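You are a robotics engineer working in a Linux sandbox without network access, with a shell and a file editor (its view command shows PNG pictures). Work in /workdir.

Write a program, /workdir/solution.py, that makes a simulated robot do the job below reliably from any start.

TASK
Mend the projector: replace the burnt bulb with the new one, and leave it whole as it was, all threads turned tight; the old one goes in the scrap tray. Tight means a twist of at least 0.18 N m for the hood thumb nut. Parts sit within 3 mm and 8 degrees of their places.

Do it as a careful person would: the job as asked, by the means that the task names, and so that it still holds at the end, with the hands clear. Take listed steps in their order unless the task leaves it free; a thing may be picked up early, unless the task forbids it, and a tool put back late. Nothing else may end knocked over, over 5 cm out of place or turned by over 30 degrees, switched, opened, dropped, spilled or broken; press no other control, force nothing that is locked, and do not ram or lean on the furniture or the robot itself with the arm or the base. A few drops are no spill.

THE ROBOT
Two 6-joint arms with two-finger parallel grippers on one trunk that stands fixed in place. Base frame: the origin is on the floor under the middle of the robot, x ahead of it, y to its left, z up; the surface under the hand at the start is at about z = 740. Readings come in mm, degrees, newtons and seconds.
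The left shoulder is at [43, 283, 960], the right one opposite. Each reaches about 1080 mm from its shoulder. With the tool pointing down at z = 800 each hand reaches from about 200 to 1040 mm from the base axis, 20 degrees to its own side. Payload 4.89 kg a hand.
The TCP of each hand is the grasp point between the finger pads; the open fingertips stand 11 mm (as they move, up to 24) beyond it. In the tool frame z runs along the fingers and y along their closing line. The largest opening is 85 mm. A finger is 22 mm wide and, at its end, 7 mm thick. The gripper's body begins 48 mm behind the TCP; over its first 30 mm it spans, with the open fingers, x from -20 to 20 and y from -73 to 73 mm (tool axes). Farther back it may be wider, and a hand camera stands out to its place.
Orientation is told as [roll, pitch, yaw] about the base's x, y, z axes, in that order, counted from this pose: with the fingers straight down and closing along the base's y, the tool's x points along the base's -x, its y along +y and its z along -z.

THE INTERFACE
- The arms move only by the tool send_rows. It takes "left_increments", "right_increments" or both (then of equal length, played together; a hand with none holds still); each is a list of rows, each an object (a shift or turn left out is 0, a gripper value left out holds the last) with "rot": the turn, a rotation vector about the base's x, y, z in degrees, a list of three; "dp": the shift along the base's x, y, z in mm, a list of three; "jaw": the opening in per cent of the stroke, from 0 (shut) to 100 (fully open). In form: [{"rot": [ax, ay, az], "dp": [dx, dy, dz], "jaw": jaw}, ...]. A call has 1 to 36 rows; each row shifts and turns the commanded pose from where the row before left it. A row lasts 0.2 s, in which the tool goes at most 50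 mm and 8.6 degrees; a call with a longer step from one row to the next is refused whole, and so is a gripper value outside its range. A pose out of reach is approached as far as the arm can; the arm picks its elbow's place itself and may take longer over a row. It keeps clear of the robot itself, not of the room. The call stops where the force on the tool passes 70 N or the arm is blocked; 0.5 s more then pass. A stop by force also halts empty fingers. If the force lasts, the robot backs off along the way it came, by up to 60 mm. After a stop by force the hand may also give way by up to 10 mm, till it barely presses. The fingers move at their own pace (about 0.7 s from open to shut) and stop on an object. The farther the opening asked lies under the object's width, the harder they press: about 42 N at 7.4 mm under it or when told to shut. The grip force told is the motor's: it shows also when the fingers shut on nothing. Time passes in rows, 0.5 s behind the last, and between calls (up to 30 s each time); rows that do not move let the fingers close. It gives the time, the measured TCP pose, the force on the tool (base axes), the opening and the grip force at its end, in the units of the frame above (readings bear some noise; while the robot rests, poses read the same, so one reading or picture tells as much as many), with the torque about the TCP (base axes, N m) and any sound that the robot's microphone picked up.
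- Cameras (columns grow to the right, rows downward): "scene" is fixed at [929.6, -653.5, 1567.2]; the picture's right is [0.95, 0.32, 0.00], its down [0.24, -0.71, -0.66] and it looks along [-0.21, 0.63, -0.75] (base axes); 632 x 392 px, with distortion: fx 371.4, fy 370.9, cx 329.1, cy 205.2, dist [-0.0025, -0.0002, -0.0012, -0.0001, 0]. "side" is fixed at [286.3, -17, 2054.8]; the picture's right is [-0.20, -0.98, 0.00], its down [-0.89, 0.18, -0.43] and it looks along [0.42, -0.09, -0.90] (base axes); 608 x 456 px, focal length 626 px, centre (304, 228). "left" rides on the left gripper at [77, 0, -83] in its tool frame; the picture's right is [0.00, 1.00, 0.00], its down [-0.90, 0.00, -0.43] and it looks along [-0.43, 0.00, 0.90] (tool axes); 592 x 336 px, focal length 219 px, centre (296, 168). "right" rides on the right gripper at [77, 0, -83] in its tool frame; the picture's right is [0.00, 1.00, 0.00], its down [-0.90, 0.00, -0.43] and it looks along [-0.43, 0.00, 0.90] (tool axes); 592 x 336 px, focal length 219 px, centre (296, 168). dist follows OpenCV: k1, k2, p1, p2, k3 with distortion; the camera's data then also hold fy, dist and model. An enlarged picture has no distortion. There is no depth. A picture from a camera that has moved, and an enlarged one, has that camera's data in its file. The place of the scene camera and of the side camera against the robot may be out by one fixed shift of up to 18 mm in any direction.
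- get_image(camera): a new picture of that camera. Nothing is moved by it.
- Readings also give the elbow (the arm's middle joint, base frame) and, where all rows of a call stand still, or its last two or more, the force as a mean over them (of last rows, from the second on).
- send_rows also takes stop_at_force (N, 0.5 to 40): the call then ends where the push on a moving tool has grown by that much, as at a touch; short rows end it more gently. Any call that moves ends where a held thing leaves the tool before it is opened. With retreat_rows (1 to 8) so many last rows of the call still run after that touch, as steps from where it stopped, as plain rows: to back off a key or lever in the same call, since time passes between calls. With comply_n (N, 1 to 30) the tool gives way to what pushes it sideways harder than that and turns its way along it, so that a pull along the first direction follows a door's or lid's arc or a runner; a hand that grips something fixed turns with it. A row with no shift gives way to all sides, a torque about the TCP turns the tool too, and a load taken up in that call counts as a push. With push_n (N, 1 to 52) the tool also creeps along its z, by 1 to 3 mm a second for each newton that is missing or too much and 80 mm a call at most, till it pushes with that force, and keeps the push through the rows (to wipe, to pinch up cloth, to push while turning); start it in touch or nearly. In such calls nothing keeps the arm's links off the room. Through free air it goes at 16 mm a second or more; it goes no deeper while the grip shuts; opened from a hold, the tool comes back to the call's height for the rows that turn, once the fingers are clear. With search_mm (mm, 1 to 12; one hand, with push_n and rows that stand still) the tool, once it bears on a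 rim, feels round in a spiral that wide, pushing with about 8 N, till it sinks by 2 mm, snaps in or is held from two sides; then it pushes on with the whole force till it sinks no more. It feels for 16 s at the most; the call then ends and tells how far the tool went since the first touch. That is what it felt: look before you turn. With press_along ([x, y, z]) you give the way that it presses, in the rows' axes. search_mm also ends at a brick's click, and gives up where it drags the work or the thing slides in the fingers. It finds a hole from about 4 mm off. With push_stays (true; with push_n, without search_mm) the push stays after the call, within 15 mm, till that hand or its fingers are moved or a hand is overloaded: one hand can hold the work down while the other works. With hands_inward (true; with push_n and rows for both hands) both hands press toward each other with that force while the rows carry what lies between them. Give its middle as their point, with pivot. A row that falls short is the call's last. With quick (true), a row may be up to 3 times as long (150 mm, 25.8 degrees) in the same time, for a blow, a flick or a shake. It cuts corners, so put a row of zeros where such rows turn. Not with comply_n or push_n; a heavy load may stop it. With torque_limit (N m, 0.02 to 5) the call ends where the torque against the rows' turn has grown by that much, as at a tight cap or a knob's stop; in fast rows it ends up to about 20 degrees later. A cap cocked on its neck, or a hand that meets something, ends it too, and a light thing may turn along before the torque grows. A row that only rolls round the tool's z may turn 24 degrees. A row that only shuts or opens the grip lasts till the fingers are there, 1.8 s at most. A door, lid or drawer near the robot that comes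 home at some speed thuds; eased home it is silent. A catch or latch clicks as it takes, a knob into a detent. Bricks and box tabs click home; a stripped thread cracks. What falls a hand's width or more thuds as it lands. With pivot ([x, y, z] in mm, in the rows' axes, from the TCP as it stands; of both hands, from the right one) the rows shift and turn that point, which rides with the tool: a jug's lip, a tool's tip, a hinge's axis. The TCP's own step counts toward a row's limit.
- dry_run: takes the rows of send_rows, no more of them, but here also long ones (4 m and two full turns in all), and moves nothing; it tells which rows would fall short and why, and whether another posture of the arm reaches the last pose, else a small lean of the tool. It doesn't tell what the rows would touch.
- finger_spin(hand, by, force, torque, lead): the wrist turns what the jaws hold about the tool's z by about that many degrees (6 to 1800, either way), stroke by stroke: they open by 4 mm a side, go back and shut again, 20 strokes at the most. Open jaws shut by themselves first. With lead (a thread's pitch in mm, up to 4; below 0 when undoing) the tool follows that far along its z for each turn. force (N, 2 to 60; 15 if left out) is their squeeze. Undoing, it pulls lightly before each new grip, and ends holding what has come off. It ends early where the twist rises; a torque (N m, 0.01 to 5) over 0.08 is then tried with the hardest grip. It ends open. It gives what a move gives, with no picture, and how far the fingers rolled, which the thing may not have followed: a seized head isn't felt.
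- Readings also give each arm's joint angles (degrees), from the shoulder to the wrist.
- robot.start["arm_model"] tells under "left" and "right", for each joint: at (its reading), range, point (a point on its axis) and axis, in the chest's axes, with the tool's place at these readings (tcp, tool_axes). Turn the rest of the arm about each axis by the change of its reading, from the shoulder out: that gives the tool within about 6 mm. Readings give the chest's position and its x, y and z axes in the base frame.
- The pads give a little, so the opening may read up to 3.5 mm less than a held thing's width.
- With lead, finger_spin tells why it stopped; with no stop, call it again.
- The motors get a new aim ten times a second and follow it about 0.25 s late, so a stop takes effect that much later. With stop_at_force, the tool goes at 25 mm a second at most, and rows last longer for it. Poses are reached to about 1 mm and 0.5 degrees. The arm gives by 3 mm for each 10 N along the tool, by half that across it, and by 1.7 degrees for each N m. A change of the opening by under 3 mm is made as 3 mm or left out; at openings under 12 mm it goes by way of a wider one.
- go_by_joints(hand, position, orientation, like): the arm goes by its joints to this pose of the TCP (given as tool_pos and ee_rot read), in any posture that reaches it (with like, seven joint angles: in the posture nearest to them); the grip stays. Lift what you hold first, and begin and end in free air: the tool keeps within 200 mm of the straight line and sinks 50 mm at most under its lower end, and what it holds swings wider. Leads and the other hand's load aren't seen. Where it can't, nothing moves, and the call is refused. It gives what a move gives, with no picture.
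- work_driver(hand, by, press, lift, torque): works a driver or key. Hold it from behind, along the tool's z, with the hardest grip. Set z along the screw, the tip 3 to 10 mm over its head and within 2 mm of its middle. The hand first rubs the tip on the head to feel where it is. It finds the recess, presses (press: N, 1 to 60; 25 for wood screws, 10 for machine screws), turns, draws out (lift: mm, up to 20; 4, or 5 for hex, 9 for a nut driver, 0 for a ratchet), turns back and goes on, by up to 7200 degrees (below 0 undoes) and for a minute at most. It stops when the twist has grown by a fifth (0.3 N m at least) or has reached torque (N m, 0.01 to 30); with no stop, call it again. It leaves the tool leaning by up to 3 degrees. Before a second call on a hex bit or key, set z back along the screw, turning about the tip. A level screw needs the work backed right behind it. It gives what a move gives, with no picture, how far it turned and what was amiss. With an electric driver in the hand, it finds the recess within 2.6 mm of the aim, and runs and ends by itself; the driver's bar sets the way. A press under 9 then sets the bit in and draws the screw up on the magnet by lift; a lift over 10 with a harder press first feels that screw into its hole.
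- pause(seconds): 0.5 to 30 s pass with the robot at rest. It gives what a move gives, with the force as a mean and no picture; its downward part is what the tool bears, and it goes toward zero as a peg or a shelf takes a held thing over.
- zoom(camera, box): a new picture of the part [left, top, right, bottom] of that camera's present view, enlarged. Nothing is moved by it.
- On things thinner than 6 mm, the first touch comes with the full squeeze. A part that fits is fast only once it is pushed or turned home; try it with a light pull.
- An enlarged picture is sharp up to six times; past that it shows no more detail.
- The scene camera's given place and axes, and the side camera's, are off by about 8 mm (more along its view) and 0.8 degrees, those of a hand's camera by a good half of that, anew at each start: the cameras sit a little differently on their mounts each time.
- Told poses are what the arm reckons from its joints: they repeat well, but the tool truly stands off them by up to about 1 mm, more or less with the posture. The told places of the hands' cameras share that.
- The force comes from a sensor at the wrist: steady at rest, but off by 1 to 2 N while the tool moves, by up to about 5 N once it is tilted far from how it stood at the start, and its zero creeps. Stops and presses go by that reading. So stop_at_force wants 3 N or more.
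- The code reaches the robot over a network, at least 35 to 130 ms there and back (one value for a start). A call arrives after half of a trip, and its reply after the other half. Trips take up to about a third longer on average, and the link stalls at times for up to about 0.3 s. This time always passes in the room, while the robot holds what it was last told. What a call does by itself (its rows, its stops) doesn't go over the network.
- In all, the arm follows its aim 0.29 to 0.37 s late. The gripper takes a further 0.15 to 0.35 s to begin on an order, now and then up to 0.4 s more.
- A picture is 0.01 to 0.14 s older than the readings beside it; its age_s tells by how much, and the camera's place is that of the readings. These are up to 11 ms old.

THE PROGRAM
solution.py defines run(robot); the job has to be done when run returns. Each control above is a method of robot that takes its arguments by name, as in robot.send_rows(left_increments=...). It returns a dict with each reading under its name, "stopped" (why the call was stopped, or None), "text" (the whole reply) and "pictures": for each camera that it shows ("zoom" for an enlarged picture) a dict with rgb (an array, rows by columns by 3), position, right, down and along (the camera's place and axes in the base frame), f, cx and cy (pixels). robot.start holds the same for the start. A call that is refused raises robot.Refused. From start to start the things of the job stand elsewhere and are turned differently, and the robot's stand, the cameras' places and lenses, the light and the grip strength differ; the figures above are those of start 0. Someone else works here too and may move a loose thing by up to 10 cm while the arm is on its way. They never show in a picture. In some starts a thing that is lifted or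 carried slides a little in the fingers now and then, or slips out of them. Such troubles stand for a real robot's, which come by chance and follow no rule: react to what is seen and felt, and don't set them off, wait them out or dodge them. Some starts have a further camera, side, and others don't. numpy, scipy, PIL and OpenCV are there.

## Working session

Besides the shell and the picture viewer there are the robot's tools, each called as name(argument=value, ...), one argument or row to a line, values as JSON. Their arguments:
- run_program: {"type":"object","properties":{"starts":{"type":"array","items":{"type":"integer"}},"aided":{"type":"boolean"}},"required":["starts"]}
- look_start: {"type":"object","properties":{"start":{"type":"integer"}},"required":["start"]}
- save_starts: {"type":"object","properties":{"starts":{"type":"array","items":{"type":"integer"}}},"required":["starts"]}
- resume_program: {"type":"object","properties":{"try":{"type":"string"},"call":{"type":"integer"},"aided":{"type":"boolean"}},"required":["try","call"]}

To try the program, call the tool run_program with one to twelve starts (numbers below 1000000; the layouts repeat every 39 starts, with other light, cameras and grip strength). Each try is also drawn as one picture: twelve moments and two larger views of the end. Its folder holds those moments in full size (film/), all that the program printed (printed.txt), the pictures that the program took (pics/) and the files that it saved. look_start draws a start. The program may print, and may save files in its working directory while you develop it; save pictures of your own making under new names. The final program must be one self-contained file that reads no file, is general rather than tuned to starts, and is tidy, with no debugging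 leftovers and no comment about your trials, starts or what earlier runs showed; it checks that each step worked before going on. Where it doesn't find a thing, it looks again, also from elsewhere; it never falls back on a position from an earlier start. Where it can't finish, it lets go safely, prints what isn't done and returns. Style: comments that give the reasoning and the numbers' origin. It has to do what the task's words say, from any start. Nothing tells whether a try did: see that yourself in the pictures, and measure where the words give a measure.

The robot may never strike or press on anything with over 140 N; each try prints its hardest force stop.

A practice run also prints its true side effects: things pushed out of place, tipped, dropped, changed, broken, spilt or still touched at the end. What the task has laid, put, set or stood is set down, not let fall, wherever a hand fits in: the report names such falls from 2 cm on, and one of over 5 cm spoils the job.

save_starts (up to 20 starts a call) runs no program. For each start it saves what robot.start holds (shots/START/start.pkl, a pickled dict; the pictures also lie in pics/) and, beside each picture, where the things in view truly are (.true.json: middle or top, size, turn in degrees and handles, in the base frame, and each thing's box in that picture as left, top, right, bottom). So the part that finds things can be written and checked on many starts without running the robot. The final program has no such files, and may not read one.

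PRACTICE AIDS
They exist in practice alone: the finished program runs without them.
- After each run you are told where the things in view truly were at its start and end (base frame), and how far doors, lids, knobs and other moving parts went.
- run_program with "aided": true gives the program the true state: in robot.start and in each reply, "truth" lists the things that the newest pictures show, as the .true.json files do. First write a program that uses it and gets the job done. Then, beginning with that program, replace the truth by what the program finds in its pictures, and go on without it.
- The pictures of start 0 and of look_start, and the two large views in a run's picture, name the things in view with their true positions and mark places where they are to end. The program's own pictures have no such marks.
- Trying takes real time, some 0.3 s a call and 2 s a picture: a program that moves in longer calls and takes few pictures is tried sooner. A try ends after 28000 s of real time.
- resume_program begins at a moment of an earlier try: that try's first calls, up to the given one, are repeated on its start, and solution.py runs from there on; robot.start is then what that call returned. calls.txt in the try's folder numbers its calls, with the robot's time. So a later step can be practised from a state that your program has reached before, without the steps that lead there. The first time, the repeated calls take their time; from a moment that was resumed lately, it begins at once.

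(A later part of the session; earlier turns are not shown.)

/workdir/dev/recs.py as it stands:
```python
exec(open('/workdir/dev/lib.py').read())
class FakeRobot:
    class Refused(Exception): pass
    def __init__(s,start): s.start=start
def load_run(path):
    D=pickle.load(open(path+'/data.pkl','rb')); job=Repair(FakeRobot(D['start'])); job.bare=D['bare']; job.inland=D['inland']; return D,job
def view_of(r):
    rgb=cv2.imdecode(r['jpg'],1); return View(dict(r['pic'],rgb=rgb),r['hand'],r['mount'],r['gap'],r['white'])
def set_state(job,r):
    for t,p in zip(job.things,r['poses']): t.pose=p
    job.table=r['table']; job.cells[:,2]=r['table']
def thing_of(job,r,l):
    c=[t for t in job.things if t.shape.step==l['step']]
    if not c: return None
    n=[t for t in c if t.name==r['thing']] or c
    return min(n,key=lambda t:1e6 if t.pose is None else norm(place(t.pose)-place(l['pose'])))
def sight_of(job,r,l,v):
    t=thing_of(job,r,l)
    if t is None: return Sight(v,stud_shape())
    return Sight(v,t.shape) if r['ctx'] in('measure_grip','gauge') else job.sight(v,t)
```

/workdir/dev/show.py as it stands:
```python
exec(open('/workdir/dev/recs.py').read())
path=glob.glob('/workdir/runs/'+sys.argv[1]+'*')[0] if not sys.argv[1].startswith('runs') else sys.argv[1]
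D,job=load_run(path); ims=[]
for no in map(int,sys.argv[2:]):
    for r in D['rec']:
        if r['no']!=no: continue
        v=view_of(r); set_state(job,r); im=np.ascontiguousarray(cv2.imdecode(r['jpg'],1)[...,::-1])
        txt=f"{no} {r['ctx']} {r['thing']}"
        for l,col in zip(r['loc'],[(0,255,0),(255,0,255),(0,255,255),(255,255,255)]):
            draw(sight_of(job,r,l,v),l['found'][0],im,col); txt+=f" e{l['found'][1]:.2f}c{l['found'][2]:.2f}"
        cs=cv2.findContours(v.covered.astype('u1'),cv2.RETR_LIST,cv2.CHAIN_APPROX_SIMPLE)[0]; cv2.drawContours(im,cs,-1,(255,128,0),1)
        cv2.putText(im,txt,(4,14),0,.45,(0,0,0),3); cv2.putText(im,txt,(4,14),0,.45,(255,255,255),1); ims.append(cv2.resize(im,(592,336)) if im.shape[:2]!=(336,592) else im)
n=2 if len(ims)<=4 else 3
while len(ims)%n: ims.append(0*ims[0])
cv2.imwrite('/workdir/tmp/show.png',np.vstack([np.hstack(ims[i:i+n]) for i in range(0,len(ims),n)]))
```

```bash
cd /workdir && cat > dev/lg <<'EOF'
#!/bin/bash
# lg run t0 t1 [all]
awk -v a=$2 -v b=$3 '{t=$1; if(t=="##")t=$2; if(t+0>=a&&t+0<=b)print}' /workdir/runs/$1/log.txt | grep -v '> park' | if [ -n "$4" ]; then cat; else grep -v '^ *[0-9]* *\. '; fi | sed 's/  */ /g; s/\[ /[/g; s/ \]/]/g; s/the force on the tool changed.*/FORCE/; s/stopped in row/row/; s/ cpu0\.[0-9]//; s/-0\.\([] ]\)/0.\1/g' | cut -c1-170
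EOF
chmod +x dev/lg; dev/lg 012_start5 40 700
```

```text
 40 mount [3.9 0.2 1.5 0.4 0. -0.3]
 42 mount [3.9 0.4 1.3 0.5 0. -0.3]
 42 > seek projector leaflet scrap tray
 52 locate 38 [20. 20. 0. 0. 0. 5.1] -> [4.8 -0.2 0. 0. 0. -0.3] e0.65 c0.90
 52 < inspect projector True [829.8 101.1 740.] tilt0 b0
 52 < spot projector None [829.8 101.1 740.] tilt0 b0 cpu2.0
 52 locate 39 [32. 32. 0. 0. 0. 7.1] -> [1.1 1.4 0. 0. 0. 1.6] e0.37 c0.98
 52 < inspect leaflet False [1279.7 36. 740.] tilt29 b176
 52 locate 40 [32. 32. 0. 0. 0. 7.1] -> [40.7 14.1 0. 0. 0. 12.2] e0.32 c0.97
 52 < inspect leaflet False [1314.9 18.8 740.] tilt29 b163
 52 < spot leaflet None None cpu1.1
 52 locate 41 [16. 16. 0. 0. 0. 10.9] -> [-3.3 -6.3 0. 0. 0. -4.4] e0.46 c1.00
 52 < inspect scrap tray False [837. -226. 740.] tilt0 b-114
 52 locate 42 [16. 16. 0. 0. 0. 10.9] -> [-1.2 -4.3 0. 0. 0. -1.8] e0.43 c1.00
 52 < inspect scrap tray False [835. -228. 740.] tilt0 b64
 52 < spot scrap tray None None
 60 locate 46 [32. 32. 0. 0. 0. 7.1] -> [10.8 -35. 0. 0. 0. 5.3] e0.37 c1.00
 60 < inspect leaflet False [1263.3 119.2 740.] tilt29 b152
 60 locate 47 [32. 32. 0. 0. 0. 7.1] -> [19.1 29.6 0. 0. 0. 4.9] e0.29 c1.00
 60 < inspect leaflet False [1301.6 83.5 740.] tilt28 b138
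 60 < spot leaflet None None cpu1.1
 60 locate 48 [16. 16. 0. 0. 0. 10.9] -> [2. 2.5 0. 0. 0. -0.8] e0.54 c0.99
 60 < inspect scrap tray True [834. -228.5 740.] tilt0 b-118 err [-2. 1.5 -1.] truetilt 0
 60 < spot scrap tray None [834. -228.5 740.] tilt0 b-118 err [-2. 1.5 -1.] truetilt 0
 64 locate 51 [32. 32. 0. 0. 0. 7.1] -> [1.8 2.8 0. 0. 0. -0.6] e0.16 c0.80
 64 < inspect leaflet False [789.7 961.2 740.] tilt29 b-82
 64 locate 52 [32. 32. 0. 0. 0. 7.1] -> [-21.7 -4.5 0. 0. 0. -8.1] e0.60 c0.74
 64 < inspect leaflet True [735.6 976.7 740.] tilt28 b-90
 64 < spot leaflet None [735.6 976.7 740.] tilt28 b-90
 64 > seek new bulb
 68 locate 55 [8. 8. 0. 0. 0. 13.6] -> [2.3 -0.5 0. 0. 0. 1.2] e0.83 c0.97
 68 < inspect new bulb True [725.8 28.6 752.5] tilt90 b165 err [-0.1 -0.9 0.5] truetilt 90
 68 < spot new bulb None [725.8 28.6 752.5] tilt90 b165 err [-0.1 -0.9 0.5] truetilt 90 cpu3.5
 68 > vantage left [829.8 101.1 890.5] 70 []
 80 locate 60 [15. 15. 16. 0. 0. 8.] -> [0.2 -0.9 -0.4 0. 0. -0.1] e0.93 c0.95
 80 < inspect hood True [829.7 102. 772.6] tilt0 b0 err [-0.3 0. 0.1] truetilt 0
 80 > gauge
 80 > vantage left [829.8 101.1 886.6] 70 []
 82 locate 62 [15. 15. 0. 0. 0. 3.8] -> [0.1 -0.9 0. 0. 0. -0.1] e0.91 c0.95
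 82 < inspect projector True [829.8 102. 739.6] tilt0 b0 err [-0.1 0. -0.4] truetilt 0
 82 locate 63 [5. 5. 0. 0. 0. 0.] -> [-0.1 -0.2 0. 0. 0. 0.] e0.96 c0.92
 82 locate 64 [5. 5. 0. 0. 0. 0.] -> [0.1 0.3 0. 0. 0. 0.] e0.97 c0.79
 82 > set_aside thumb nut
 82 <plan thumb nut left grip0 -> [820. 280. 739.6] tilt0 b20
 82 > take left thumb nut [0. 0. 27.1] tilt180 b165
 87 locate 68 [15. 15. 0. 0. 0. 0.] -> [0.6 0.3 0. 0. 0. 0.] e0.91 c0.73
 87 < inspect thumb nut True [854.4 155.9 866.6] tilt0 b0 err [0.4 -0.1 -0.4] truetilt 0
 92 locate 71 [4. 4. 0. 0. 0. 0.] -> [0.3 0.2 0. 0. 0. 0.] e0.98 c0.93
 92 < inspect thumb nut True [854.1 155.9 866.6] tilt0 b0 err [0.1 -0.1 -0.4] truetilt 0
 92 > unscrew left thumb nut [0. 0. 27.1] tilt180 b165
 176 locate 106 [6. 1.4 9. 0. 0. 0.] -> [0.1 0.3 -1.5 0. 0. 0.] e0.98 c1.00
 176 locate 106 [9. 1.4 12. 1. 20. 1.] -> [-0.3 0.3 -1.1 0.3 -0.6 0.] e0.98 c0.97
 176 < measure_grip thumb nut None [854. 155.6 891.] tilt0 b168 err [0. -0.4 1.] truetilt 0
 176 > set_down left [820. 280. 739.6] tilt0 b20
 184 locate 109 [6. 1.4 9. 0. 0. 0.] -> [0. 0.1 -0.1 0. 0. 0.] e0.95 c0.91
 184 locate 109 [9. 1.4 12. 1. 20. 1.] -> [-0.2 0.1 0.2 -0.2 -0.6 0.] e0.95 c0.92
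 184 < measure_grip thumb nut None [820.2 280.2 759.7] tilt0 b20 err [0.2 0.2 0.7] truetilt 0
 193 locate 115 [15. 15. 0. 0. 0. 0.] -> [0.9 0.2 0. 0. 0. 0.] e0.94 c1.00
 193 < inspect thumb nut True [820.9 280.2 739.6] tilt0 b20 err [-0.1 0.2 -0.4] truetilt 0
 193 > set_aside thumb nut
 193 <plan thumb nut left grip0 -> [670. 150. 739.6] tilt0 b6
 193 > take left thumb nut [0. 0. 27.1] tilt180 b165
 199 locate 119 [15. 15. 0. 0. 0. 0.] -> [0.1 -0.2 0. 0. 0. 0.] e0.90 c0.75
 199 < inspect thumb nut True [805.9 47.8 866.6] tilt0 b0 err [-0.1 -0.2 -0.4] truetilt 0
 203 locate 122 [4. 4. 0. 0. 0. 0.] -> [-0.6 -0.4 0. 0. 0. 0.] e0.93 c0.97
 203 < inspect thumb nut True [806.6 48.1 866.6] tilt0 b0 err [0.6 0.1 -0.4] truetilt 0
 203 > unscrew left thumb nut [0. 0. 27.1] tilt180 b165
 288 locate 157 [6. 1.4 9. 0. 0. 0.] -> [-0.7 0.1 -0.7 0. 0. 0.] e0.98 c0.99
 288 locate 157 [9. 1.4 12. 1. 20. 1.] -> [-0.9 0.1 -0.6 0. -0.4 0.] e0.98 c0.99
 288 < measure_grip thumb nut None [806.4 48.8 891.3] tilt0 b160 err [0.4 -0.2 0.3] truetilt 0
 288 > set_down left [670. 150. 739.6] tilt0 b6
 295 locate 160 [6. 1.4 9. 0. 0. 0.] -> [-0.2 0. 0.3 0. 0. 0.] e0.98 c0.94
 295 locate 160 [9. 1.4 12. 1. 20. 1.] -> [-0.2 0. 0.2 -0.2 -0.4 0.] e0.97 c0.95
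 295 < measure_grip thumb nut None [671.3 149.7 760.] tilt0 b6 err [0.3 -0.2 0.] truetilt 0
 304 locate 166 [15. 15. 0. 0. 0. 0.] -> [1.1 0.5 0. 0. 0. 0.] e0.92 c1.00
 304 < inspect thumb nut True [671.1 150.5 739.6] tilt0 b6 err [0.1 0.5 -0.4] truetilt 0
 304 > set_aside hood
 304 <plan hood left grip0 -> [620. 340. 739.6] tilt0 b7
 304 > take left hood [0. 0. 119.9] tilt180 b180
 311 locate 170 [15. 15. 0. 0. 0. 8.] -> [0.4 -0.1 0. 0. 0. -0.1] e0.87 c1.00
 311 < inspect hood True [830.1 101.7 772.6] tilt0 b-0 err [0.1 -0.3 -0.9] truetilt 0
 316 locate 173 [4. 4. 0. 0. 0. 2.1] -> [0.4 0.3 0. 0. 0. 0.] e0.77 c1.00
 316 < inspect hood True [830.2 102.2 772.6] tilt0 b-0 err [0.2 0.2 -0.9] truetilt 0
 324 locate 176 [6. 1.4 9. 0. 0. 0.] -> [0.2 -0.5 -0.5 0. 0. 0.] e0.77 c1.00
 324 locate 176 [9. 1.4 12. 1. 20. 1.] -> [0.2 0. -0.4 0.4 0.1 0.2] e0.76 c1.00
 324 < measure_grip hood None [830.2 101.2 892.3] tilt0 b-0 err [0.2 -0.8 -0.2] truetilt 0
 324 > set_down left [620. 340. 739.6] tilt0 b7
 330 locate 179 [6. 1.4 9. 0. 0. 0.] -> [-0.1 0.1 0.1 0. 0. 0.] e0.82 c1.00
 330 locate 179 [9. 1.4 12. 1. 20. 1.] -> [-0.1 0.3 0.1 0.2 -0.1 0.1] e0.88 c1.00
 330 < measure_grip hood None [619.7 340.4 760.2] tilt0 b7 err [-0.2 -0.6 -0.3] truetilt 0
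 339 locate 185 [15. 15. 0. 0. 0. 8.] -> [-0.4 0.5 0. 0. 0. -0.2] e0.94 c1.00
 339 < inspect hood True [619.6 340.5 739.6] tilt0 b7 err [-0.4 -0.5 0.1] truetilt 0
 339 > set_aside chimney
 339 <plan chimney left grip0 -> [640. -90. 739.6] tilt0 b-41
 339 > take left chimney [0. 0. 80.] tilt180 b-165
 346 locate 189 [15. 15. 0. 0. 0. 0.] -> [0.2 0. 0. 0. 0. 0.] e0.82 c1.00
 346 < inspect chimney True [830. 101.9 771.6] tilt0 b0 err [0. -0.1 -0.4] truetilt 0
 350 locate 192 [4. 4. 0. 0. 0. 0.] -> [0.2 0.2 0. 0. 0. 0.] e0.80 c1.00
 350 < inspect chimney True [830.2 102.1 771.6] tilt0 b0 err [0.2 0.1 -0.4] truetilt 0
 357 locate 195 [6. 1.4 9. 0. 0. 0.] -> [0.4 -0.5 -0.6 0. 0. 0.] e0.99 c1.00
 357 locate 195 [9. 1.4 12. 1. 20. 1.] -> [0.4 -0.5 -0.6 0. 0.2 0.] e0.99 c1.00
 357 < measure_grip chimney None [829.7 101.4 851.8] tilt0 b0 err [-0.3 0.4 0.8] truetilt 0
 357 > set_down left [640. -90. 739.6] tilt0 b-41
 363 locate 199 [6. 1.4 9. 0. 0. 0.] -> [-0.3 0. 0.4 0. 0. 0.] e0.99 c1.00
 363 locate 199 [9. 1.4 12. 1. 20. 1.] -> [-0.3 0.1 0.4 0.1 0. 0.] e0.99 c1.00
 363 < measure_grip chimney None [640.1 -90. 758.9] tilt0 b-42 err [0.1 0.1 -0.1] truetilt 0
 373 locate 205 [15. 15. 0. 0. 0. 0.] -> [0.4 -0.1 0. 0. 0. 0.] e0.92 c0.97
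 373 < inspect chimney True [640.4 -90.1 739.6] tilt0 b-41 err [0.4 -0.1 -0.4] truetilt 0
 373 > scrap burnt bulb
 373 < plan burnt bulb None [829.8 102. 771.6] tilt0 b0
 373 > set_aside burnt bulb
 373 <plan burnt bulb left grip0 -> [560. 100. 739.6] tilt0 b-33
 373 > take left burnt bulb [0. 0. 59.9] tilt180 b-165
 380 locate 210 [15. 15. 0. 0. 0. 0.] -> [0.1 0.1 0. 0. 0. 0.] e0.72 c0.90
 380 < inspect burnt bulb True [830. 102. 771.6] tilt0 b0 err [0. 0. -0.4] truetilt 0
 385 locate 213 [4. 4. 0. 0. 0. 0.] -> [0.2 0. 0. 0. 0. 0.] e0.79 c0.87
 385 < inspect burnt bulb True [830.2 102.1 771.6] tilt0 b0 err [0.2 0.1 -0.4] truetilt 0
 387 > pull_out left
 394 locate 220 [6. 1.4 9. 0. 0. 0.] -> [0.9 -0.1 -1.4 0. 0. 0.] e0.96 c0.85
 394 locate 220 [9. 1.4 12. 1. 20. 1.] -> [-6.5 -0.1 6.5 0. 11.4 0.] e0.72 c0.81
 394 < measure_grip burnt bulb None [829.5 101.6 796.6] tilt0 b0 err [-0.5 -0.4 0.6] truetilt 0
 394 > set_down left [560. 100. 739.6] tilt0 b-33
 400 locate 224 [6. 1.4 9. 0. 0. 0.] -> [-0.1 0. 0.1 0. 0. 0.] e0.94 c0.65
 400 locate 224 [9. 1.4 12. 1. 20. 1.] -> [-0.4 0. 0.5 -0.1 0.4 0.] e0.96 c0.67
 400 < measure_grip burnt bulb None [560.3 100.5 759.8] tilt0 b-33 err [-0.7 0.4 0.8] truetilt 0
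 410 locate 230 [15. 15. 0. 0. 0. 0.] -> [0.7 0.3 0. 0. 0. 0.] e0.71 c0.61
 410 < inspect burnt bulb True [560.7 100.3 739.6] tilt0 b-33 err [-0.3 0.3 -0.4] truetilt 0
 410 > scrap burnt bulb
 410 <plan burnt bulb left grip45 -> [867.1 -236.3 756.1] tilt90 b167
 410 > take left burnt bulb [-13.7 0. 51.7] tilt135 b0
 416 locate 234 [15. 15. 0. 0. 0. 0.] -> [-0.1 0.1 0. 0. 0. 0.] e0.85 c0.71
 416 < inspect burnt bulb True [560.6 100.3 739.6] tilt0 b-33 err [-0.4 0.3 -0.4] truetilt 0
 420 locate 237 [4. 4. 0. 0. 0. 0.] -> [0.3 -0.6 0. 0. 0. 0.] e0.88 c0.81
 420 < inspect burnt bulb True [561.2 99.9 739.6] tilt0 b-33 err [0.2 -0.1 -0.4] truetilt 0
 424 locate 240 [6. 1.4 9. 0. 0. 0.] -> [0. 0.5 -0.4 0. 0. 0.] e0.78 c0.80
 424 locate 240 [9. 1.4 12. 1. 20. 1.] -> [-2.4 0.2 2.7 -0.4 7. 0.4] e0.56 c0.89
 424 < measure_grip burnt bulb None [561.9 100.1 759.6] tilt0 b-33 err [-0.1 -0.9 -0.4] truetilt 1
 424 > vantage left [834. -228.5 752.6] 130 [] scrap tray
 430 locate 243 [20. 20. 0. 0. 0. 13.6] -> [-0.6 -1.4 0. 0. 0. 0.1] e0.57 c1.00
 430 < inspect scrap tray True [835.6 -228.4 739.6] tilt0 b-118 err [-0.4 1.6 -1.4] truetilt 0
 430 <plan burnt bulb left grip45 -> [868.7 -236.1 756.1] tilt90 b167
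 430 > set_down left [868.7 -236.1 756.1] tilt90 b167 40
 438 locate 246 [6. 1.4 9. 0. 0. 0.] -> [-0.3 0. 0.6 0. 0. 0.] e0.72 c0.73
 438 locate 246 [9. 1.4 12. 1. 20. 1.] -> [-0.6 0.3 1. 0.4 3.3 -0.4] e0.80 c0.74
 438 < measure_grip burnt bulb None [869.8 -234.9 797.1] tilt93 b167 err [0.7 0.5 -2.] truetilt 90
 449 locate 252 [15. 15. 0. 0. 0. 20.] -> [0.1 -0.9 0. 0. 0. -0.6] e0.73 c0.40
 449 < inspect burnt bulb False [868.7 -236.1 756.1] tilt90 b167 err [0.6 -1.4 -0.9] truetilt 90
## 449 Setback: the burnt bulb is not where it was.
 449 > seek burnt bulb
 464 locate 258 [8. 8. 0. 0. 0. 13.6] -> [3.1 -9.8 0. 0. 0. 18.3] e0.27 c1.00
 464 locate 258 [8. 8. 8. 0. 12. 13.6] -> [-4.3 1.4 4.3 0.3 -25.2 14.6] e0.40 c0.90
 464 < inspect burnt bulb False [1022.5 -50.5 752.1] tilt90 b90 err [187.5 210.5 -4.9] truetilt 90 cpu4.2
 464 locate 259 [8. 8. 0. 0. 0. 0.] -> [0.1 -2.2 0. 0. 0. 0.] e0.43 c0.78
 464 locate 259 [8. 8. 8. 12. 12. 0.] -> [0.4 0.1 -12.2 -23.1 4.2 0.] e0.43 c0.87
 464 < inspect burnt bulb False [830. 101. 771.6] tilt0 b0 err [-5. 328. 48.6] truetilt 90 cpu3.4
 464 locate 260 [8. 8. 0. 0. 0. 0.] -> [-1.1 -6.5 0. 0. 0. 0.] e0.46 c0.83
 464 locate 260 [8. 8. 8. 12. 12. 0.] -> [7. 15.3 -18.5 20.7 -12.8 0.6] e0.48 c1.00
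 464 < inspect burnt bulb False [783. -33.5 771.6] tilt0 b0 err [-52. 193.5 48.6] truetilt 90 cpu3.5
 464 < spot burnt bulb None None true [([835.0, -227.0, 757.0], 90)] cpu14.3
 482 locate 263 [8. 8. 0. 0. 0. 13.6] -> [0.2 -1.8 0. 0. 0. 4.1] e0.78 c0.60
 482 < inspect burnt bulb True [868.3 -236.3 756.1] tilt90 b166 err [0.3 -1.2 -0.9] truetilt 90
 482 < spot burnt bulb None [868.3 -236.3 756.1] tilt90 b166 err [0.3 -1.2 -0.9] truetilt 90 cpu3.0
 482 > scrap burnt bulb
 482 > mount new bulb
 482 < plan new bulb None [725.8 28.6 752.1] tilt90 b165 err [-0.1 -0.9 0.1] truetilt 90
 482 > set_aside new bulb
 482 <plan new bulb left grip45 -> [620. 40. 739.6] tilt0 b-154
 482 > take left new bulb [-13.7 0. 51.7] tilt135 b-0
 497 locate 269 [15. 15. 0. 0. 0. 20.] -> [-17.4 -11.5 0. 0. 0. 28.2] e0.18 c0.16
 497 locate 269 [15. 15. 8. 0. 12. 20.] -> [-12.6 -14.2 8.9 0.1 -11.2 -25.3] e0.36 c0.19
 497 < inspect new bulb False [725.8 28.6 752.1] tilt90 b165 err [72.9 34.1 -0.9] truetilt 90 cpu4.7
## 497 Setback: the new bulb is not where it was.
 497 > seek new bulb
 509 locate 274 [8. 8. 0. 0. 0. 13.6] -> [1.1 0.1 0. 0. 0. 0.1] e0.85 c0.99
 509 < inspect new bulb True [653.3 -0.4 752.1] tilt90 b175 err [-0.6 -0.5 -0.9] truetilt 90
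 509 < spot new bulb None [653.3 -0.4 752.1] tilt90 b175 err [-0.6 -0.5 -0.9] truetilt 90 cpu3.0
 509 > mount new bulb
 509 < plan new bulb None [653.3 -0.4 752.1] tilt90 b175 err [-0.6 -0.5 -0.9] truetilt 90
 509 > set_aside new bulb
 509 <plan new bulb left grip45 -> [620. 40. 739.6] tilt0 b-154
 509 > take left new bulb [-13.7 0. 51.7] tilt135 b-0
 519 locate 278 [15. 15. 0. 0. 0. 20.] -> [-2.2 -0.6 0. 0. 0. -0.2] e0.80 c0.76
 519 < inspect new bulb True [655.5 0. 752.1] tilt90 b175 err [1.7 -0.1 -0.9] truetilt 90
 524 locate 281 [4. 4. 0. 0. 0. 6.8] -> [0.1 -0.6 0. 0. 0. 1.7] e0.78 c0.79
 524 < inspect new bulb True [655.6 1.6 752.1] tilt90 b177 err [1.6 0.5 -0.9] truetilt 90
 528 locate 284 [6. 1.4 9. 0. 0. 0.] -> [1.8 0.1 -2.4 0. 0. 0.] e0.88 c0.73
 528 locate 284 [9. 1.4 12. 1. 20. 1.] -> [4.2 0. 2.3 0.3 16. 0.2] e0.97 c0.90
 528 < measure_grip new bulb None [651.7 1.8 756.6] tilt74 b176 err [-1. 0.8 -6.1] truetilt 90
 528 > set_down left [620. 40. 739.6] tilt0 b-154
 533 locate 287 [6. 1.4 9. 0. 0. 0.] -> [-4. 0.2 7.2 0. 0. 0.] e0.94 c1.00
 533 locate 287 [9. 1.4 12. 1. 20. 1.] -> [-1.5 0. -2.7 0. -8.8 0.] e1.00 c0.95
 533 < measure_grip new bulb None [628.4 43.1 761.] tilt9 b-154 err [-3.1 -1.1 -0.4] truetilt 16
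 543 locate 293 [15. 15. 0. 0. 0. 0.] -> [7.4 1. 0. 0. 0. 0.] e0.89 c0.72
 543 < inspect new bulb True [627.4 41. 739.6] tilt0 b-154 err [0.4 0. -0.4] truetilt 0
 543 > mount new bulb
 543 <plan new bulb left grip0 -> [829.8 102. 771.6] tilt0 b-120
 543 > gauge
 543 > vantage left [829.8 102. 886.6] 70 []
 549 locate 297 [15. 15. 0. 0. 0. 3.8] -> [-0.4 6. 0. 0. 0. -0.1] e0.69 c0.97
 549 < inspect projector True [829.4 108.1 739.6] tilt0 b-0 err [-0.6 6.1 -0.4] truetilt 0
 549 locate 298 [5. 5. 0. 0. 0. 0.] -> [0.4 -6.2 0. 0. 0. 0.] e1.00 c1.00
 549 locate 299 [5. 5. 0. 0. 0. 0.] -> [0.6 -5.9 0. 0. 0. 0.] e0.98 c0.98
 549 <plan new bulb left grip0 -> [829.9 102. 771.6] tilt0 b-120
 549 > take left new bulb [0. 0. 59.9] tilt180 b-45
 556 locate 303 [15. 15. 0. 0. 0. 0.] -> [0. 0. 0. 0. 0. 0.] e0.90 c0.77
 556 < inspect new bulb True [627.4 41. 739.6] tilt0 b-154 err [0.4 0. -0.4] truetilt 0
 560 locate 306 [4. 4. 0. 0. 0. 0.] -> [-0.2 0.2 0. 0. 0. 0.] e0.89 c0.80
 560 < inspect new bulb True [627.5 41.3 739.6] tilt0 b-154 err [0.5 0.3 -0.4] truetilt 0
 564 locate 309 [6. 1.4 9. 0. 0. 0.] -> [0.8 -0.3 -1.3 0. 0. 0.] e0.90 c0.77
 564 locate 309 [9. 1.4 12. 1. 20. 1.] -> [0.6 -0.3 -1.1 -0.4 0.2 0.] e0.92 c0.79
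 564 < measure_grip new bulb None [626.6 41.1 761.] tilt0 b-154 err [-0.4 0.1 1.] truetilt 0
 570 locate 313 [6. 1.4 9. 0. 0. 0.] -> [0. 0. 0. 0. 0. 0.] e0.93 c0.86
 570 locate 313 [9. 1.4 12. 1. 20. 1.] -> [-0.2 -0.1 0.3 -0.3 0.2 0.] e0.95 c0.87
 570 < measure_grip new bulb None [830. 102. 795.5] tilt0 b-120 err [-0.1 0. 0.5] truetilt 0
 572 > insert left [829.9 102. 771.6] tilt0 b-120
 578 > press_home left
 596 locate 330 [6. 6. 10. 0. 0. 0.] -> [-0.1 0.3 1. 0. 0. 0.] e0.93 c0.85
 596 < inspect new bulb True [829.3 101.7 773.8] tilt0 b-120 err [-0.7 -0.2 1.8] truetilt 0
 596 > mount chimney
 596 <plan chimney left grip0 -> [829.9 102. 771.6] tilt0 b-0
 596 > gauge
 596 > vantage left [829.9 102. 886.6] 70 []
 601 locate 334 [15. 15. 0. 0. 0. 3.8] -> [-0.2 6.2 0. 0. 0. -0.1] e0.69 c0.98
 601 < inspect projector True [829.7 108.1 739.6] tilt0 b-0 err [-0.4 6.1 -0.4] truetilt 0
 601 locate 335 [5. 5. 0. 0. 0. 0.] -> [0.3 -6.2 0. 0. 0. 0.] e1.00 c1.00
 601 locate 336 [5. 5. 0. 0. 0. 0.] -> [0.2 -5.9 0. 0. 0. 0.] e0.93 c1.00
 601 locate 337 [6. 6. 10. 0. 0. 0.] -> [0.1 -0.1 1.7 0. 0. 0.] e0.85 c0.88
 601 < inspect new bulb True [829.5 101.9 773.3] tilt0 b-120 err [-0.6 0. 1.3] truetilt 0
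 601 <plan chimney left grip0 -> [830. 102.1 771.6] tilt0 b-0
 601 > take left chimney [0. 0. 80.] tilt180 b-165
 608 locate 341 [15. 15. 0. 0. 0. 0.] -> [-0.1 -0.2 0. 0. 0. 0.] e0.92 c0.96
 608 < inspect chimney True [640.3 -90.3 739.6] tilt0 b-41 err [0.3 -0.3 -0.4] truetilt 0
 612 locate 344 [4. 4. 0. 0. 0. 0.] -> [0.2 0.2 0. 0. 0. 0.] e0.94 c1.00
 612 < inspect chimney True [640.5 -90.1 739.6] tilt0 b-41 err [0.5 -0.1 -0.4] truetilt 0
 617 locate 347 [6. 1.4 9. 0. 0. 0.] -> [0.2 0. -0.3 0. 0. 0.] e0.95 c1.00
 617 locate 347 [9. 1.4 12. 1. 20. 1.] -> [0.2 0. -0.2 0.1 0.1 0.] e0.96 c1.00
 617 < measure_grip chimney None [639.9 -90. 759.5] tilt0 b-41 err [-0.1 0. -0.5] truetilt 0
 624 locate 351 [6. 1.4 9. 0. 0. 0.] -> [0.2 0. -0.3 0. 0. 0.] e0.97 c1.00
 624 locate 351 [9. 1.4 12. 1. 20. 1.] -> [0.2 0. -0.2 0.1 0.2 0.] e0.95 c1.00
 624 < measure_grip chimney None [830.2 102.2 851.5] tilt0 b0 err [0.2 0. 0.5] truetilt 0
 625 > insert left [830. 102.1 771.6] tilt0 b-0
 639 locate 358 [6. 6. 10. 0. 0. 0.] -> [-0.1 -0.2 -0.1 0. 0. 0.] e0.81 c1.00
 639 < inspect chimney True [830.2 102.2 772.2] tilt0 b0 err [0.1 0. 0.2] truetilt 0
 639 > mount hood
 639 <plan hood left grip0 -> [830. 102.1 772.6] tilt0 b-0
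 639 > gauge
 639 > vantage left [830. 102.1 886.6] 70 []
 644 locate 362 [15. 15. 0. 0. 0. 3.8] -> [-0.4 0. 0. 0. 0. 0.1] e0.77 c0.88
 644 < inspect projector True [829.6 102.1 739.6] tilt0 b0 err [-0.3 0.1 -0.4] truetilt 0
 644 locate 363 [5. 5. 0. 0. 0. 0.] -> [0.5 -0.1 0. 0. 0. 0.] e1.00 c1.00
 644 locate 364 [5. 5. 0. 0. 0. 0.] -> [0.7 0.2 0. 0. 0. 0.] e0.98 c0.99
 644 locate 365 [6. 6. 10. 0. 0. 0.] -> [0. -0.2 0.8 0. 0. 0.] e0.92 c1.00
 644 < inspect chimney True [830.2 102.3 772.4] tilt0 b0 err [0.1 0.1 0.4] truetilt 0
 644 <plan hood left grip0 -> [830.2 102.1 772.6] tilt0 b0
 644 > take left hood [0. 0. 119.9] tilt180 b180
 650 locate 369 [15. 15. 0. 0. 0. 8.] -> [0. 0.1 0. 0. 0. -0.1] e0.94 c1.00
 650 < inspect hood True [619.6 340.6 739.6] tilt0 b7 err [-0.4 -0.4 0.1] truetilt 0
 656 locate 372 [4. 4. 0. 0. 0. 2.1] -> [0.3 -0.1 0. 0. 0. 0.] e0.90 c1.00
 656 < inspect hood True [619.9 340.6 739.6] tilt0 b7 err [-0.1 -0.4 0.1] truetilt 0
 660 locate 375 [6. 1.4 9. 0. 0. 0.] -> [0.2 0.1 -0.2 0. 0. 0.] e0.85 c1.00
 660 locate 375 [9. 1.4 12. 1. 20. 1.] -> [0.2 0.3 -0.2 0.2 -0.1 0.2] e0.89 c1.00
 660 < measure_grip hood None [619.4 341. 759.8] tilt0 b7 err [0.4 0. 0.3] truetilt 0
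 665 locate 378 [6. 1.4 9. 0. 0. 0.] -> [0.2 0. -0.1 0. 0. 0.] e0.73 c1.00
 665 locate 378 [9. 1.4 12. 1. 20. 1.] -> [0.2 0.1 -0.1 0.1 0. 0.3] e0.85 c1.00
 665 < measure_grip hood None [828.7 101.2 891.6] tilt1 b-0 err [0. -0.4 0.1] truetilt 0
 667 > insert left [830.2 102.1 772.6] tilt0 b0
 683 locate 385 [6. 6. 10. 0. 0. 3.2] -> [-0.3 0.3 -0.1 0. 0. 0.1] e0.89 c1.00
 683 < inspect hood True [830.2 101.7 772.9] tilt0 b0 err [0.1 -0.3 -0.6] truetilt 0
 683 > mount thumb nut
 683 <plan thumb nut left grip0 -> [806.3 48.1 866.6] tilt0 b0
 683 > gauge
 683 > vantage left [830.2 102.1 886.6] 70 []
 686 locate 388 [15. 15. 0. 0. 0. 3.8] -> [0.2 -0.1 0. 0. 0. 0.] e0.80 c0.92
 686 < inspect projector True [830.4 102. 739.6] tilt0 b0 err [0.4 0. -0.4] truetilt 0
 686 locate 389 [5. 5. 0. 0. 0. 0.] -> [-0.3 0.1 0. 0. 0. 0.] e1.00 c0.89
 686 locate 390 [5. 5. 0. 0. 0. 0.] -> [-0.4 0.2 0. 0. 0. 0.] e0.98 c0.98
 686 locate 391 [6. 6. 10. 0. 0. 3.2] -> [0. -0.4 -0.1 0. 0. 0.] e0.91 c1.00
 686 < inspect hood True [830.4 102. 772.5] tilt0 b0 err [0.3 0. -1.] truetilt 0
 686 <plan thumb nut left grip0 -> [806.1 48.1 866.6] tilt0 b0
 686 > take left thumb nut [0. 0. 27.1] tilt180 b165
 693 locate 395 [15. 15. 0. 0. 0. 0.] -> [0.3 0.2 0. 0. 0. 0.] e0.91 c1.00
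 693 < inspect thumb nut True [670.8 150.2 739.6] tilt0 b6 err [-0.2 0.2 -0.4] truetilt 0
 698 locate 398 [4. 4. 0. 0. 0. 0.] -> [-0.3 0.2 0. 0. 0. 0.] e0.98 c0.99
 698 < inspect thumb nut True [671.2 150.2 739.6] tilt0 b6 err [0.2 0.2 -0.4] truetilt 0
```

```bash
cd /workdir && python3 dev/show.py runs/012_start5 37 45 243 224 252 281 284 287 297
```

```text
(no output)
```

View /workdir/tmp/show.png

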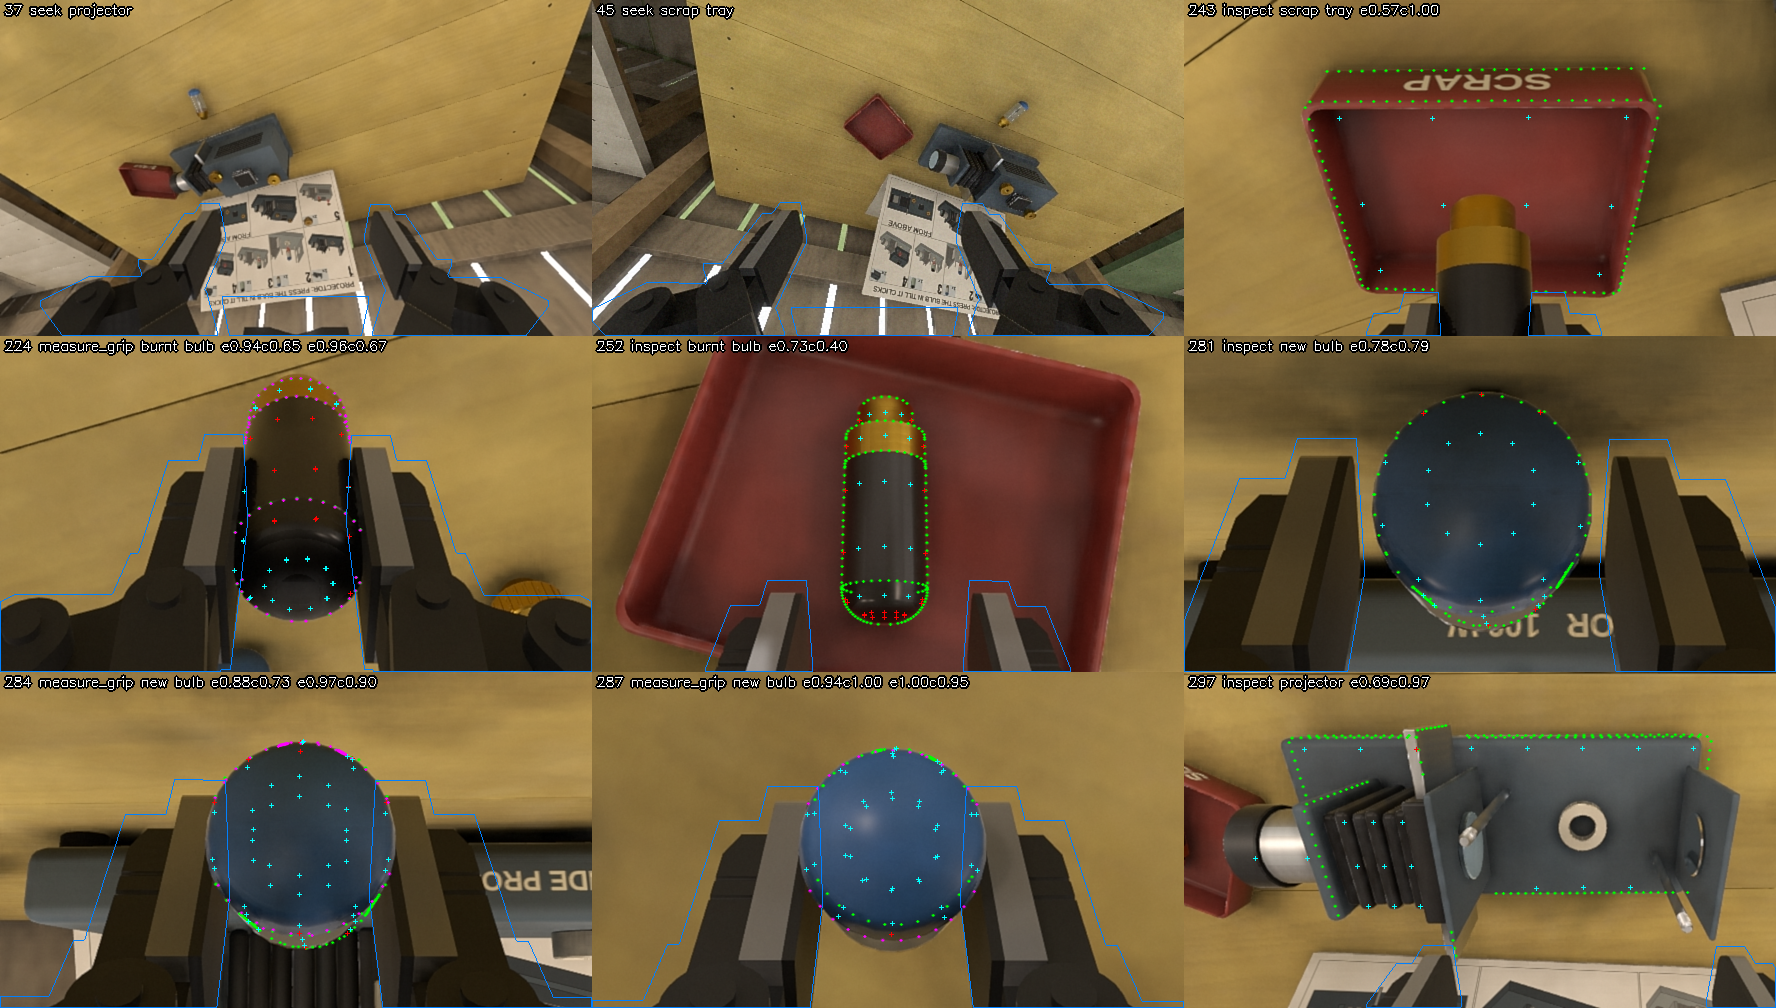

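```bash
cd /workdir && dev/lg 012_start2 40 440 | grep -v locate | grep -v 'thumb nut' | tail -32; echo; dev/lg 012_start11 285 400 a| grep -v locate
```

```text
## 414 Setback: the left hand has no free way.
 414 > set_aside hood
 414 <plan hood left grip0 -> [620. 340. 739.8] tilt0 b67
 414 > take left hood [-0.1 0.1 120.8] tilt180 b-180
 414 > set_down left [620. 340. 739.8] tilt0 b67
## 414 Setback: the left hand has no free way.
 414 > set_aside hood
 414 <plan hood left grip0 -> [620. 340. 739.8] tilt0 b67
 414 > take left hood [-0.1 0.1 120.8] tilt180 b-180
 414 > set_down left [620. 340. 739.8] tilt0 b67
## 414 Setback: the left hand has no free way.
 414 > set_aside hood
 414 <plan hood left grip0 -> [620. 340. 739.8] tilt0 b67
 414 > take left hood [-0.1 0.1 120.8] tilt180 b-180
 414 > set_down left [620. 340. 739.8] tilt0 b67
## 414 Setback: the left hand has no free way.
 414 > set_aside hood
 414 <plan hood left grip0 -> [620. 340. 739.8] tilt0 b67
 414 > take left hood [-0.1 0.1 120.8] tilt180 b-180
 414 > set_down left [620. 340. 739.8] tilt0 b67
## 414 Setback: the left hand has no free way.
 414 > set_aside hood
 414 <plan hood left grip0 -> [620. 340. 739.8] tilt0 b67
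 414 > take left hood [-0.1 0.1 120.8] tilt180 b-180
 414 > set_down left [620. 340. 739.8] tilt0 b67
## 414 Setback: the left hand has no free way.
 414 > withdraw
 414 > set_aside hood
 414 <plan hood left grip0 -> [620. 340. 739.8] tilt0 b67
 414 > take left hood [-0.1 0.1 120.8] tilt180 b-180
 414 > set_down left [620. 340. 739.8] tilt0 b67
## 414 Setback: the left hand has no free way.

 285 . 147 l 6 {'stop_at_force': 4.5} [619.8 0.2 774.7] [-0.1 0.1 -21.9] F [0.4 0.3 -0.5] Tz 0.01 g 25.2 
 288 . 148 l 13 {'stop_at_force': 3.5} [619.7 0.1 766.8] [-0.1 0.1 -21.9] F [0.7 -0.1 0.5] Tz 0.0 g 25.2 row 10 (left hand): FORCE
 289 . 149 l 3 [619.7 0.1 766.8] [-0.1 0.1 -21.9] F [0.4 0. 0.3] Tz 0.0 g 36.0 
 291 . 150 l 7 [619.5 0.4 818.3] [-0.1 0.1 -21.9] F [0.3 -0.3 0.2] Tz -0.03 g 36.0 
 291 < inspect thumb nut True [620.1 -0.2 739.1] tilt0 b-7 err [0.1 -0.2 -0.9] truetilt 0
 291 > set_aside hood
 291 <plan hood left grip0 -> [550. 210. 739.1] tilt0 b-8
 291 > take left hood [0. 0. 119.9] tilt180 b180
 294 . 152 l 6 [620. 0.6 976.4] [-0.1 0.1 -21.9] F [0.3 0.3 0.3] Tz -0.01 g 36.0 
 296 . 153 l 6 [779.5 52.5 976.3] [-0.2 -0.2 -0.1] F [-0.1 0.5 0.7] Tz 0.02 g 36.0 
 297 . 154 l 3 [779.4 52.5 976.2] [-0.1 -0.2 -0.1] F [0. 0.6 0.8] Tz 0.03 g 46.1 
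 297 < inspect hood True [779.6 52.2 772.1] tilt0 b0 err [-0.4 0.2 -1.4] truetilt 0
 298 . 156 l 1 [779.4 52.5 976.2] [-0.1 -0.2 -0.1] F [0. 0.7 0.8] Tz 0.02 g 46.1 
 303 . 157 l 19 {'stop_at_force': 5} [779.7 52.7 892.4] [-0.1 -0.2 -0.1] F [-0.2 0.1 0.5] Tz 0.02 g 46.1 
 303 < inspect hood True [779.9 52.2 772.1] tilt0 b-0 err [-0.1 0.2 -1.4] truetilt 0
 305 . 159 l 3 [779.7 52.6 892.7] [0.2 0. -0.2] F [-0.1 0.3 0.6] Tz 0.0 g 36.0 
 307 . 160 l 26 {'stop_at_force': 15} [779.7 52.6 935.6] [0.3 0. -0.1] F [-0.2 0.5 0.7] Tz -0.02 g 27.2 row 9 (left hand): the held thing left the tool; the commanded p 
## 311 Setback: the hood slipped out of the fingers.
 311 > seek hood
 312 . 162 l 5 [779.4 52.8 1039.4] [0.3 0. -0.1] F [0.4 0.1 0.4] Tz -0.01 g 27.2 
 314 . 163 l 3 [779.4 52.8 1039.4] [0.3 0. -0.1] F [0.3 0. 0.3] Tz 0.0 g 84.8 
 314 < inspect hood False [846.2 5. 786.1] tilt90 b-9 err [124. -57. -44.9] truetilt 0 cpu3.9
 314 < inspect hood False [1030. -53.9 786.1] tilt90 b167 err [195. -94. -44.9] truetilt 0 cpu5.1
 314 < inspect hood True [779.1 52.9 771.1] tilt0 b0 err [0.1 -0.1 -2.4] truetilt 0
 314 < spot hood None [779.1 52.9 771.1] tilt0 b0 err [0.1 -0.1 -2.4] truetilt 0 cpu12.1
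 314 > set_aside hood
 314 <plan hood left grip0 -> [550. 210. 739.1] tilt0 b-8
 314 > take left hood [0. 0. 119.9] tilt180 b180
 328 . 168 l 4 [779.4 52.6 974.4] [-0.1 0. -0.1] F [-0.2 0.1 0.8] Tz 0.0 g 84.8 
 330 . 169 l 3 [779.4 52.6 974.4] [-0.1 0. -0.1] F [-0.1 0.2 0.4] Tz -0.01 g 46.1 
 330 < inspect hood True [779.4 52.8 771.1] tilt0 b0 err [0.4 -0.2 -2.4] truetilt 0
 331 . 171 l 1 [779.4 52.6 974.4] [-0.1 0. -0.1] F [0.1 -0.1 1.] Tz -0.01 g 46.1 
 336 . 172 l 19 {'stop_at_force': 5} [779.7 52.6 890.9] [-0.1 0. -0.1] F [0.2 0.2 0.4] Tz 0.0 g 46.1 
 336 < inspect hood True [779.4 52.6 772.1] tilt0 b0 err [0.5 -0.3 -1.4] truetilt 0
 338 . 174 l 3 [779.7 52.6 891.1] [-0.1 0. 0.4] F [-0.3 1. 0.8] Tz -0.05 g 36.0 
 341 . 175 l 26 {'stop_at_force': 15} [779.7 52.9 950.3] [-0.1 -0.1 0.4] F [0.5 0.1 -0.2] Tz -0.01 g 26.9 row 12 (left hand): the held thing left the tool; the commanded 
## 345 Setback: the hood slipped out of the fingers.
 345 > seek hood
 346 . 177 l 4 [779.7 52.8 1039.7] [-0.1 0. 0.4] F [0. 0.2 0.5] Tz -0.02 g 26.9 
 348 . 178 l 3 [779.8 52.8 1039.7] [-0.1 0. 0.4] F [0. 0.2 0.3] Tz -0.02 g 85.2 
 348 < inspect hood False [847.2 5. 786.1] tilt90 b-9 err [124. -56. -44.9] truetilt 0 cpu4.8
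 348 < inspect hood False [1029. -53.9 786.1] tilt90 b167 err [193. -93. -44.9] truetilt 0 cpu3.9
 348 < inspect hood True [779.6 50.3 771.1] tilt0 b1 err [-0.4 -1.7 -2.4] truetilt 0 cpu15.0
 348 < spot hood None [779.6 50.3 771.1] tilt0 b1 err [-0.4 -1.7 -2.4] truetilt 0 cpu26.4
 348 > set_aside hood
 348 <plan hood left grip0 -> [550. 210. 739.1] tilt0 b-8
 348 > take left hood [0. 0. 119.9] tilt180 b180
 376 . 183 l 3 [779.7 50.6 1039.5] [-0.1 0. 0.9] F [0.3 0.4 0.1] Tz -0.01 g 85.2 
 378 . 184 l 4 [779.7 50.6 974.6] [-0.1 0. 0.9] F [0.3 0.5 -0.2] Tz 0.0 g 85.2 
 380 . 185 l 3 [779.7 50.6 974.7] [-0.1 0. 0.9] F [0. 0. 0.] Tz -0.01 g 46.4 
 380 < inspect hood True [779.5 52. 771.1] tilt0 b0 err [-0.5 0. -2.4] truetilt 0
 381 . 187 l 1 [779.1 51.5 974.7] [-0.1 0. 0.4] F [0.1 0.1 0.3] Tz -0.01 g 46.4 
 386 . 188 l 19 {'stop_at_force': 5} [779.4 51.5 890.7] [-0.1 0. 0.4] F [0.3 0.2 1.] Tz 0.0 g 46.4 
 386 < inspect hood True [779.4 51.8 772.1] tilt0 b0 err [-0.4 -0.2 -1.4] truetilt 0
 388 . 190 l 3 [779.4 51.5 890.9] [-0.1 0. -0.1] F [-0.5 0.6 3.] Tz 0.09 g 36.0 
 394 . 191 l 26 {'stop_at_force': 15} [779.8 52. 1010.9] [-0.1 0. -0.1] F [0.2 -0.3 -1.9] Tz -0.01 g 36.0 
 394 < measure_grip hood None [779.8 52. 892.] tilt0 b0 err [-0.1 0. -0.5] truetilt 0
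 394 > set_down left [550. 210. 739.1] tilt0 b-8
 397 . 193 l 12 [549.1 209.4 1011.2] [-0.1 -0.3 -8.5] F [0.1 0.6 -1.7] Tz -0.03 g 36.0 
 399 . 194 l 7 [549.8 210. 878.7] [-0.1 -0.2 -8.5] F [0.2 0.3 -1.5] Tz 0.03 g 36.0 
 399 < measure_grip hood None [550.3 209.9 759.8] tilt0 b-8 err [0.2 -0.1 -0.7] truetilt 0
```

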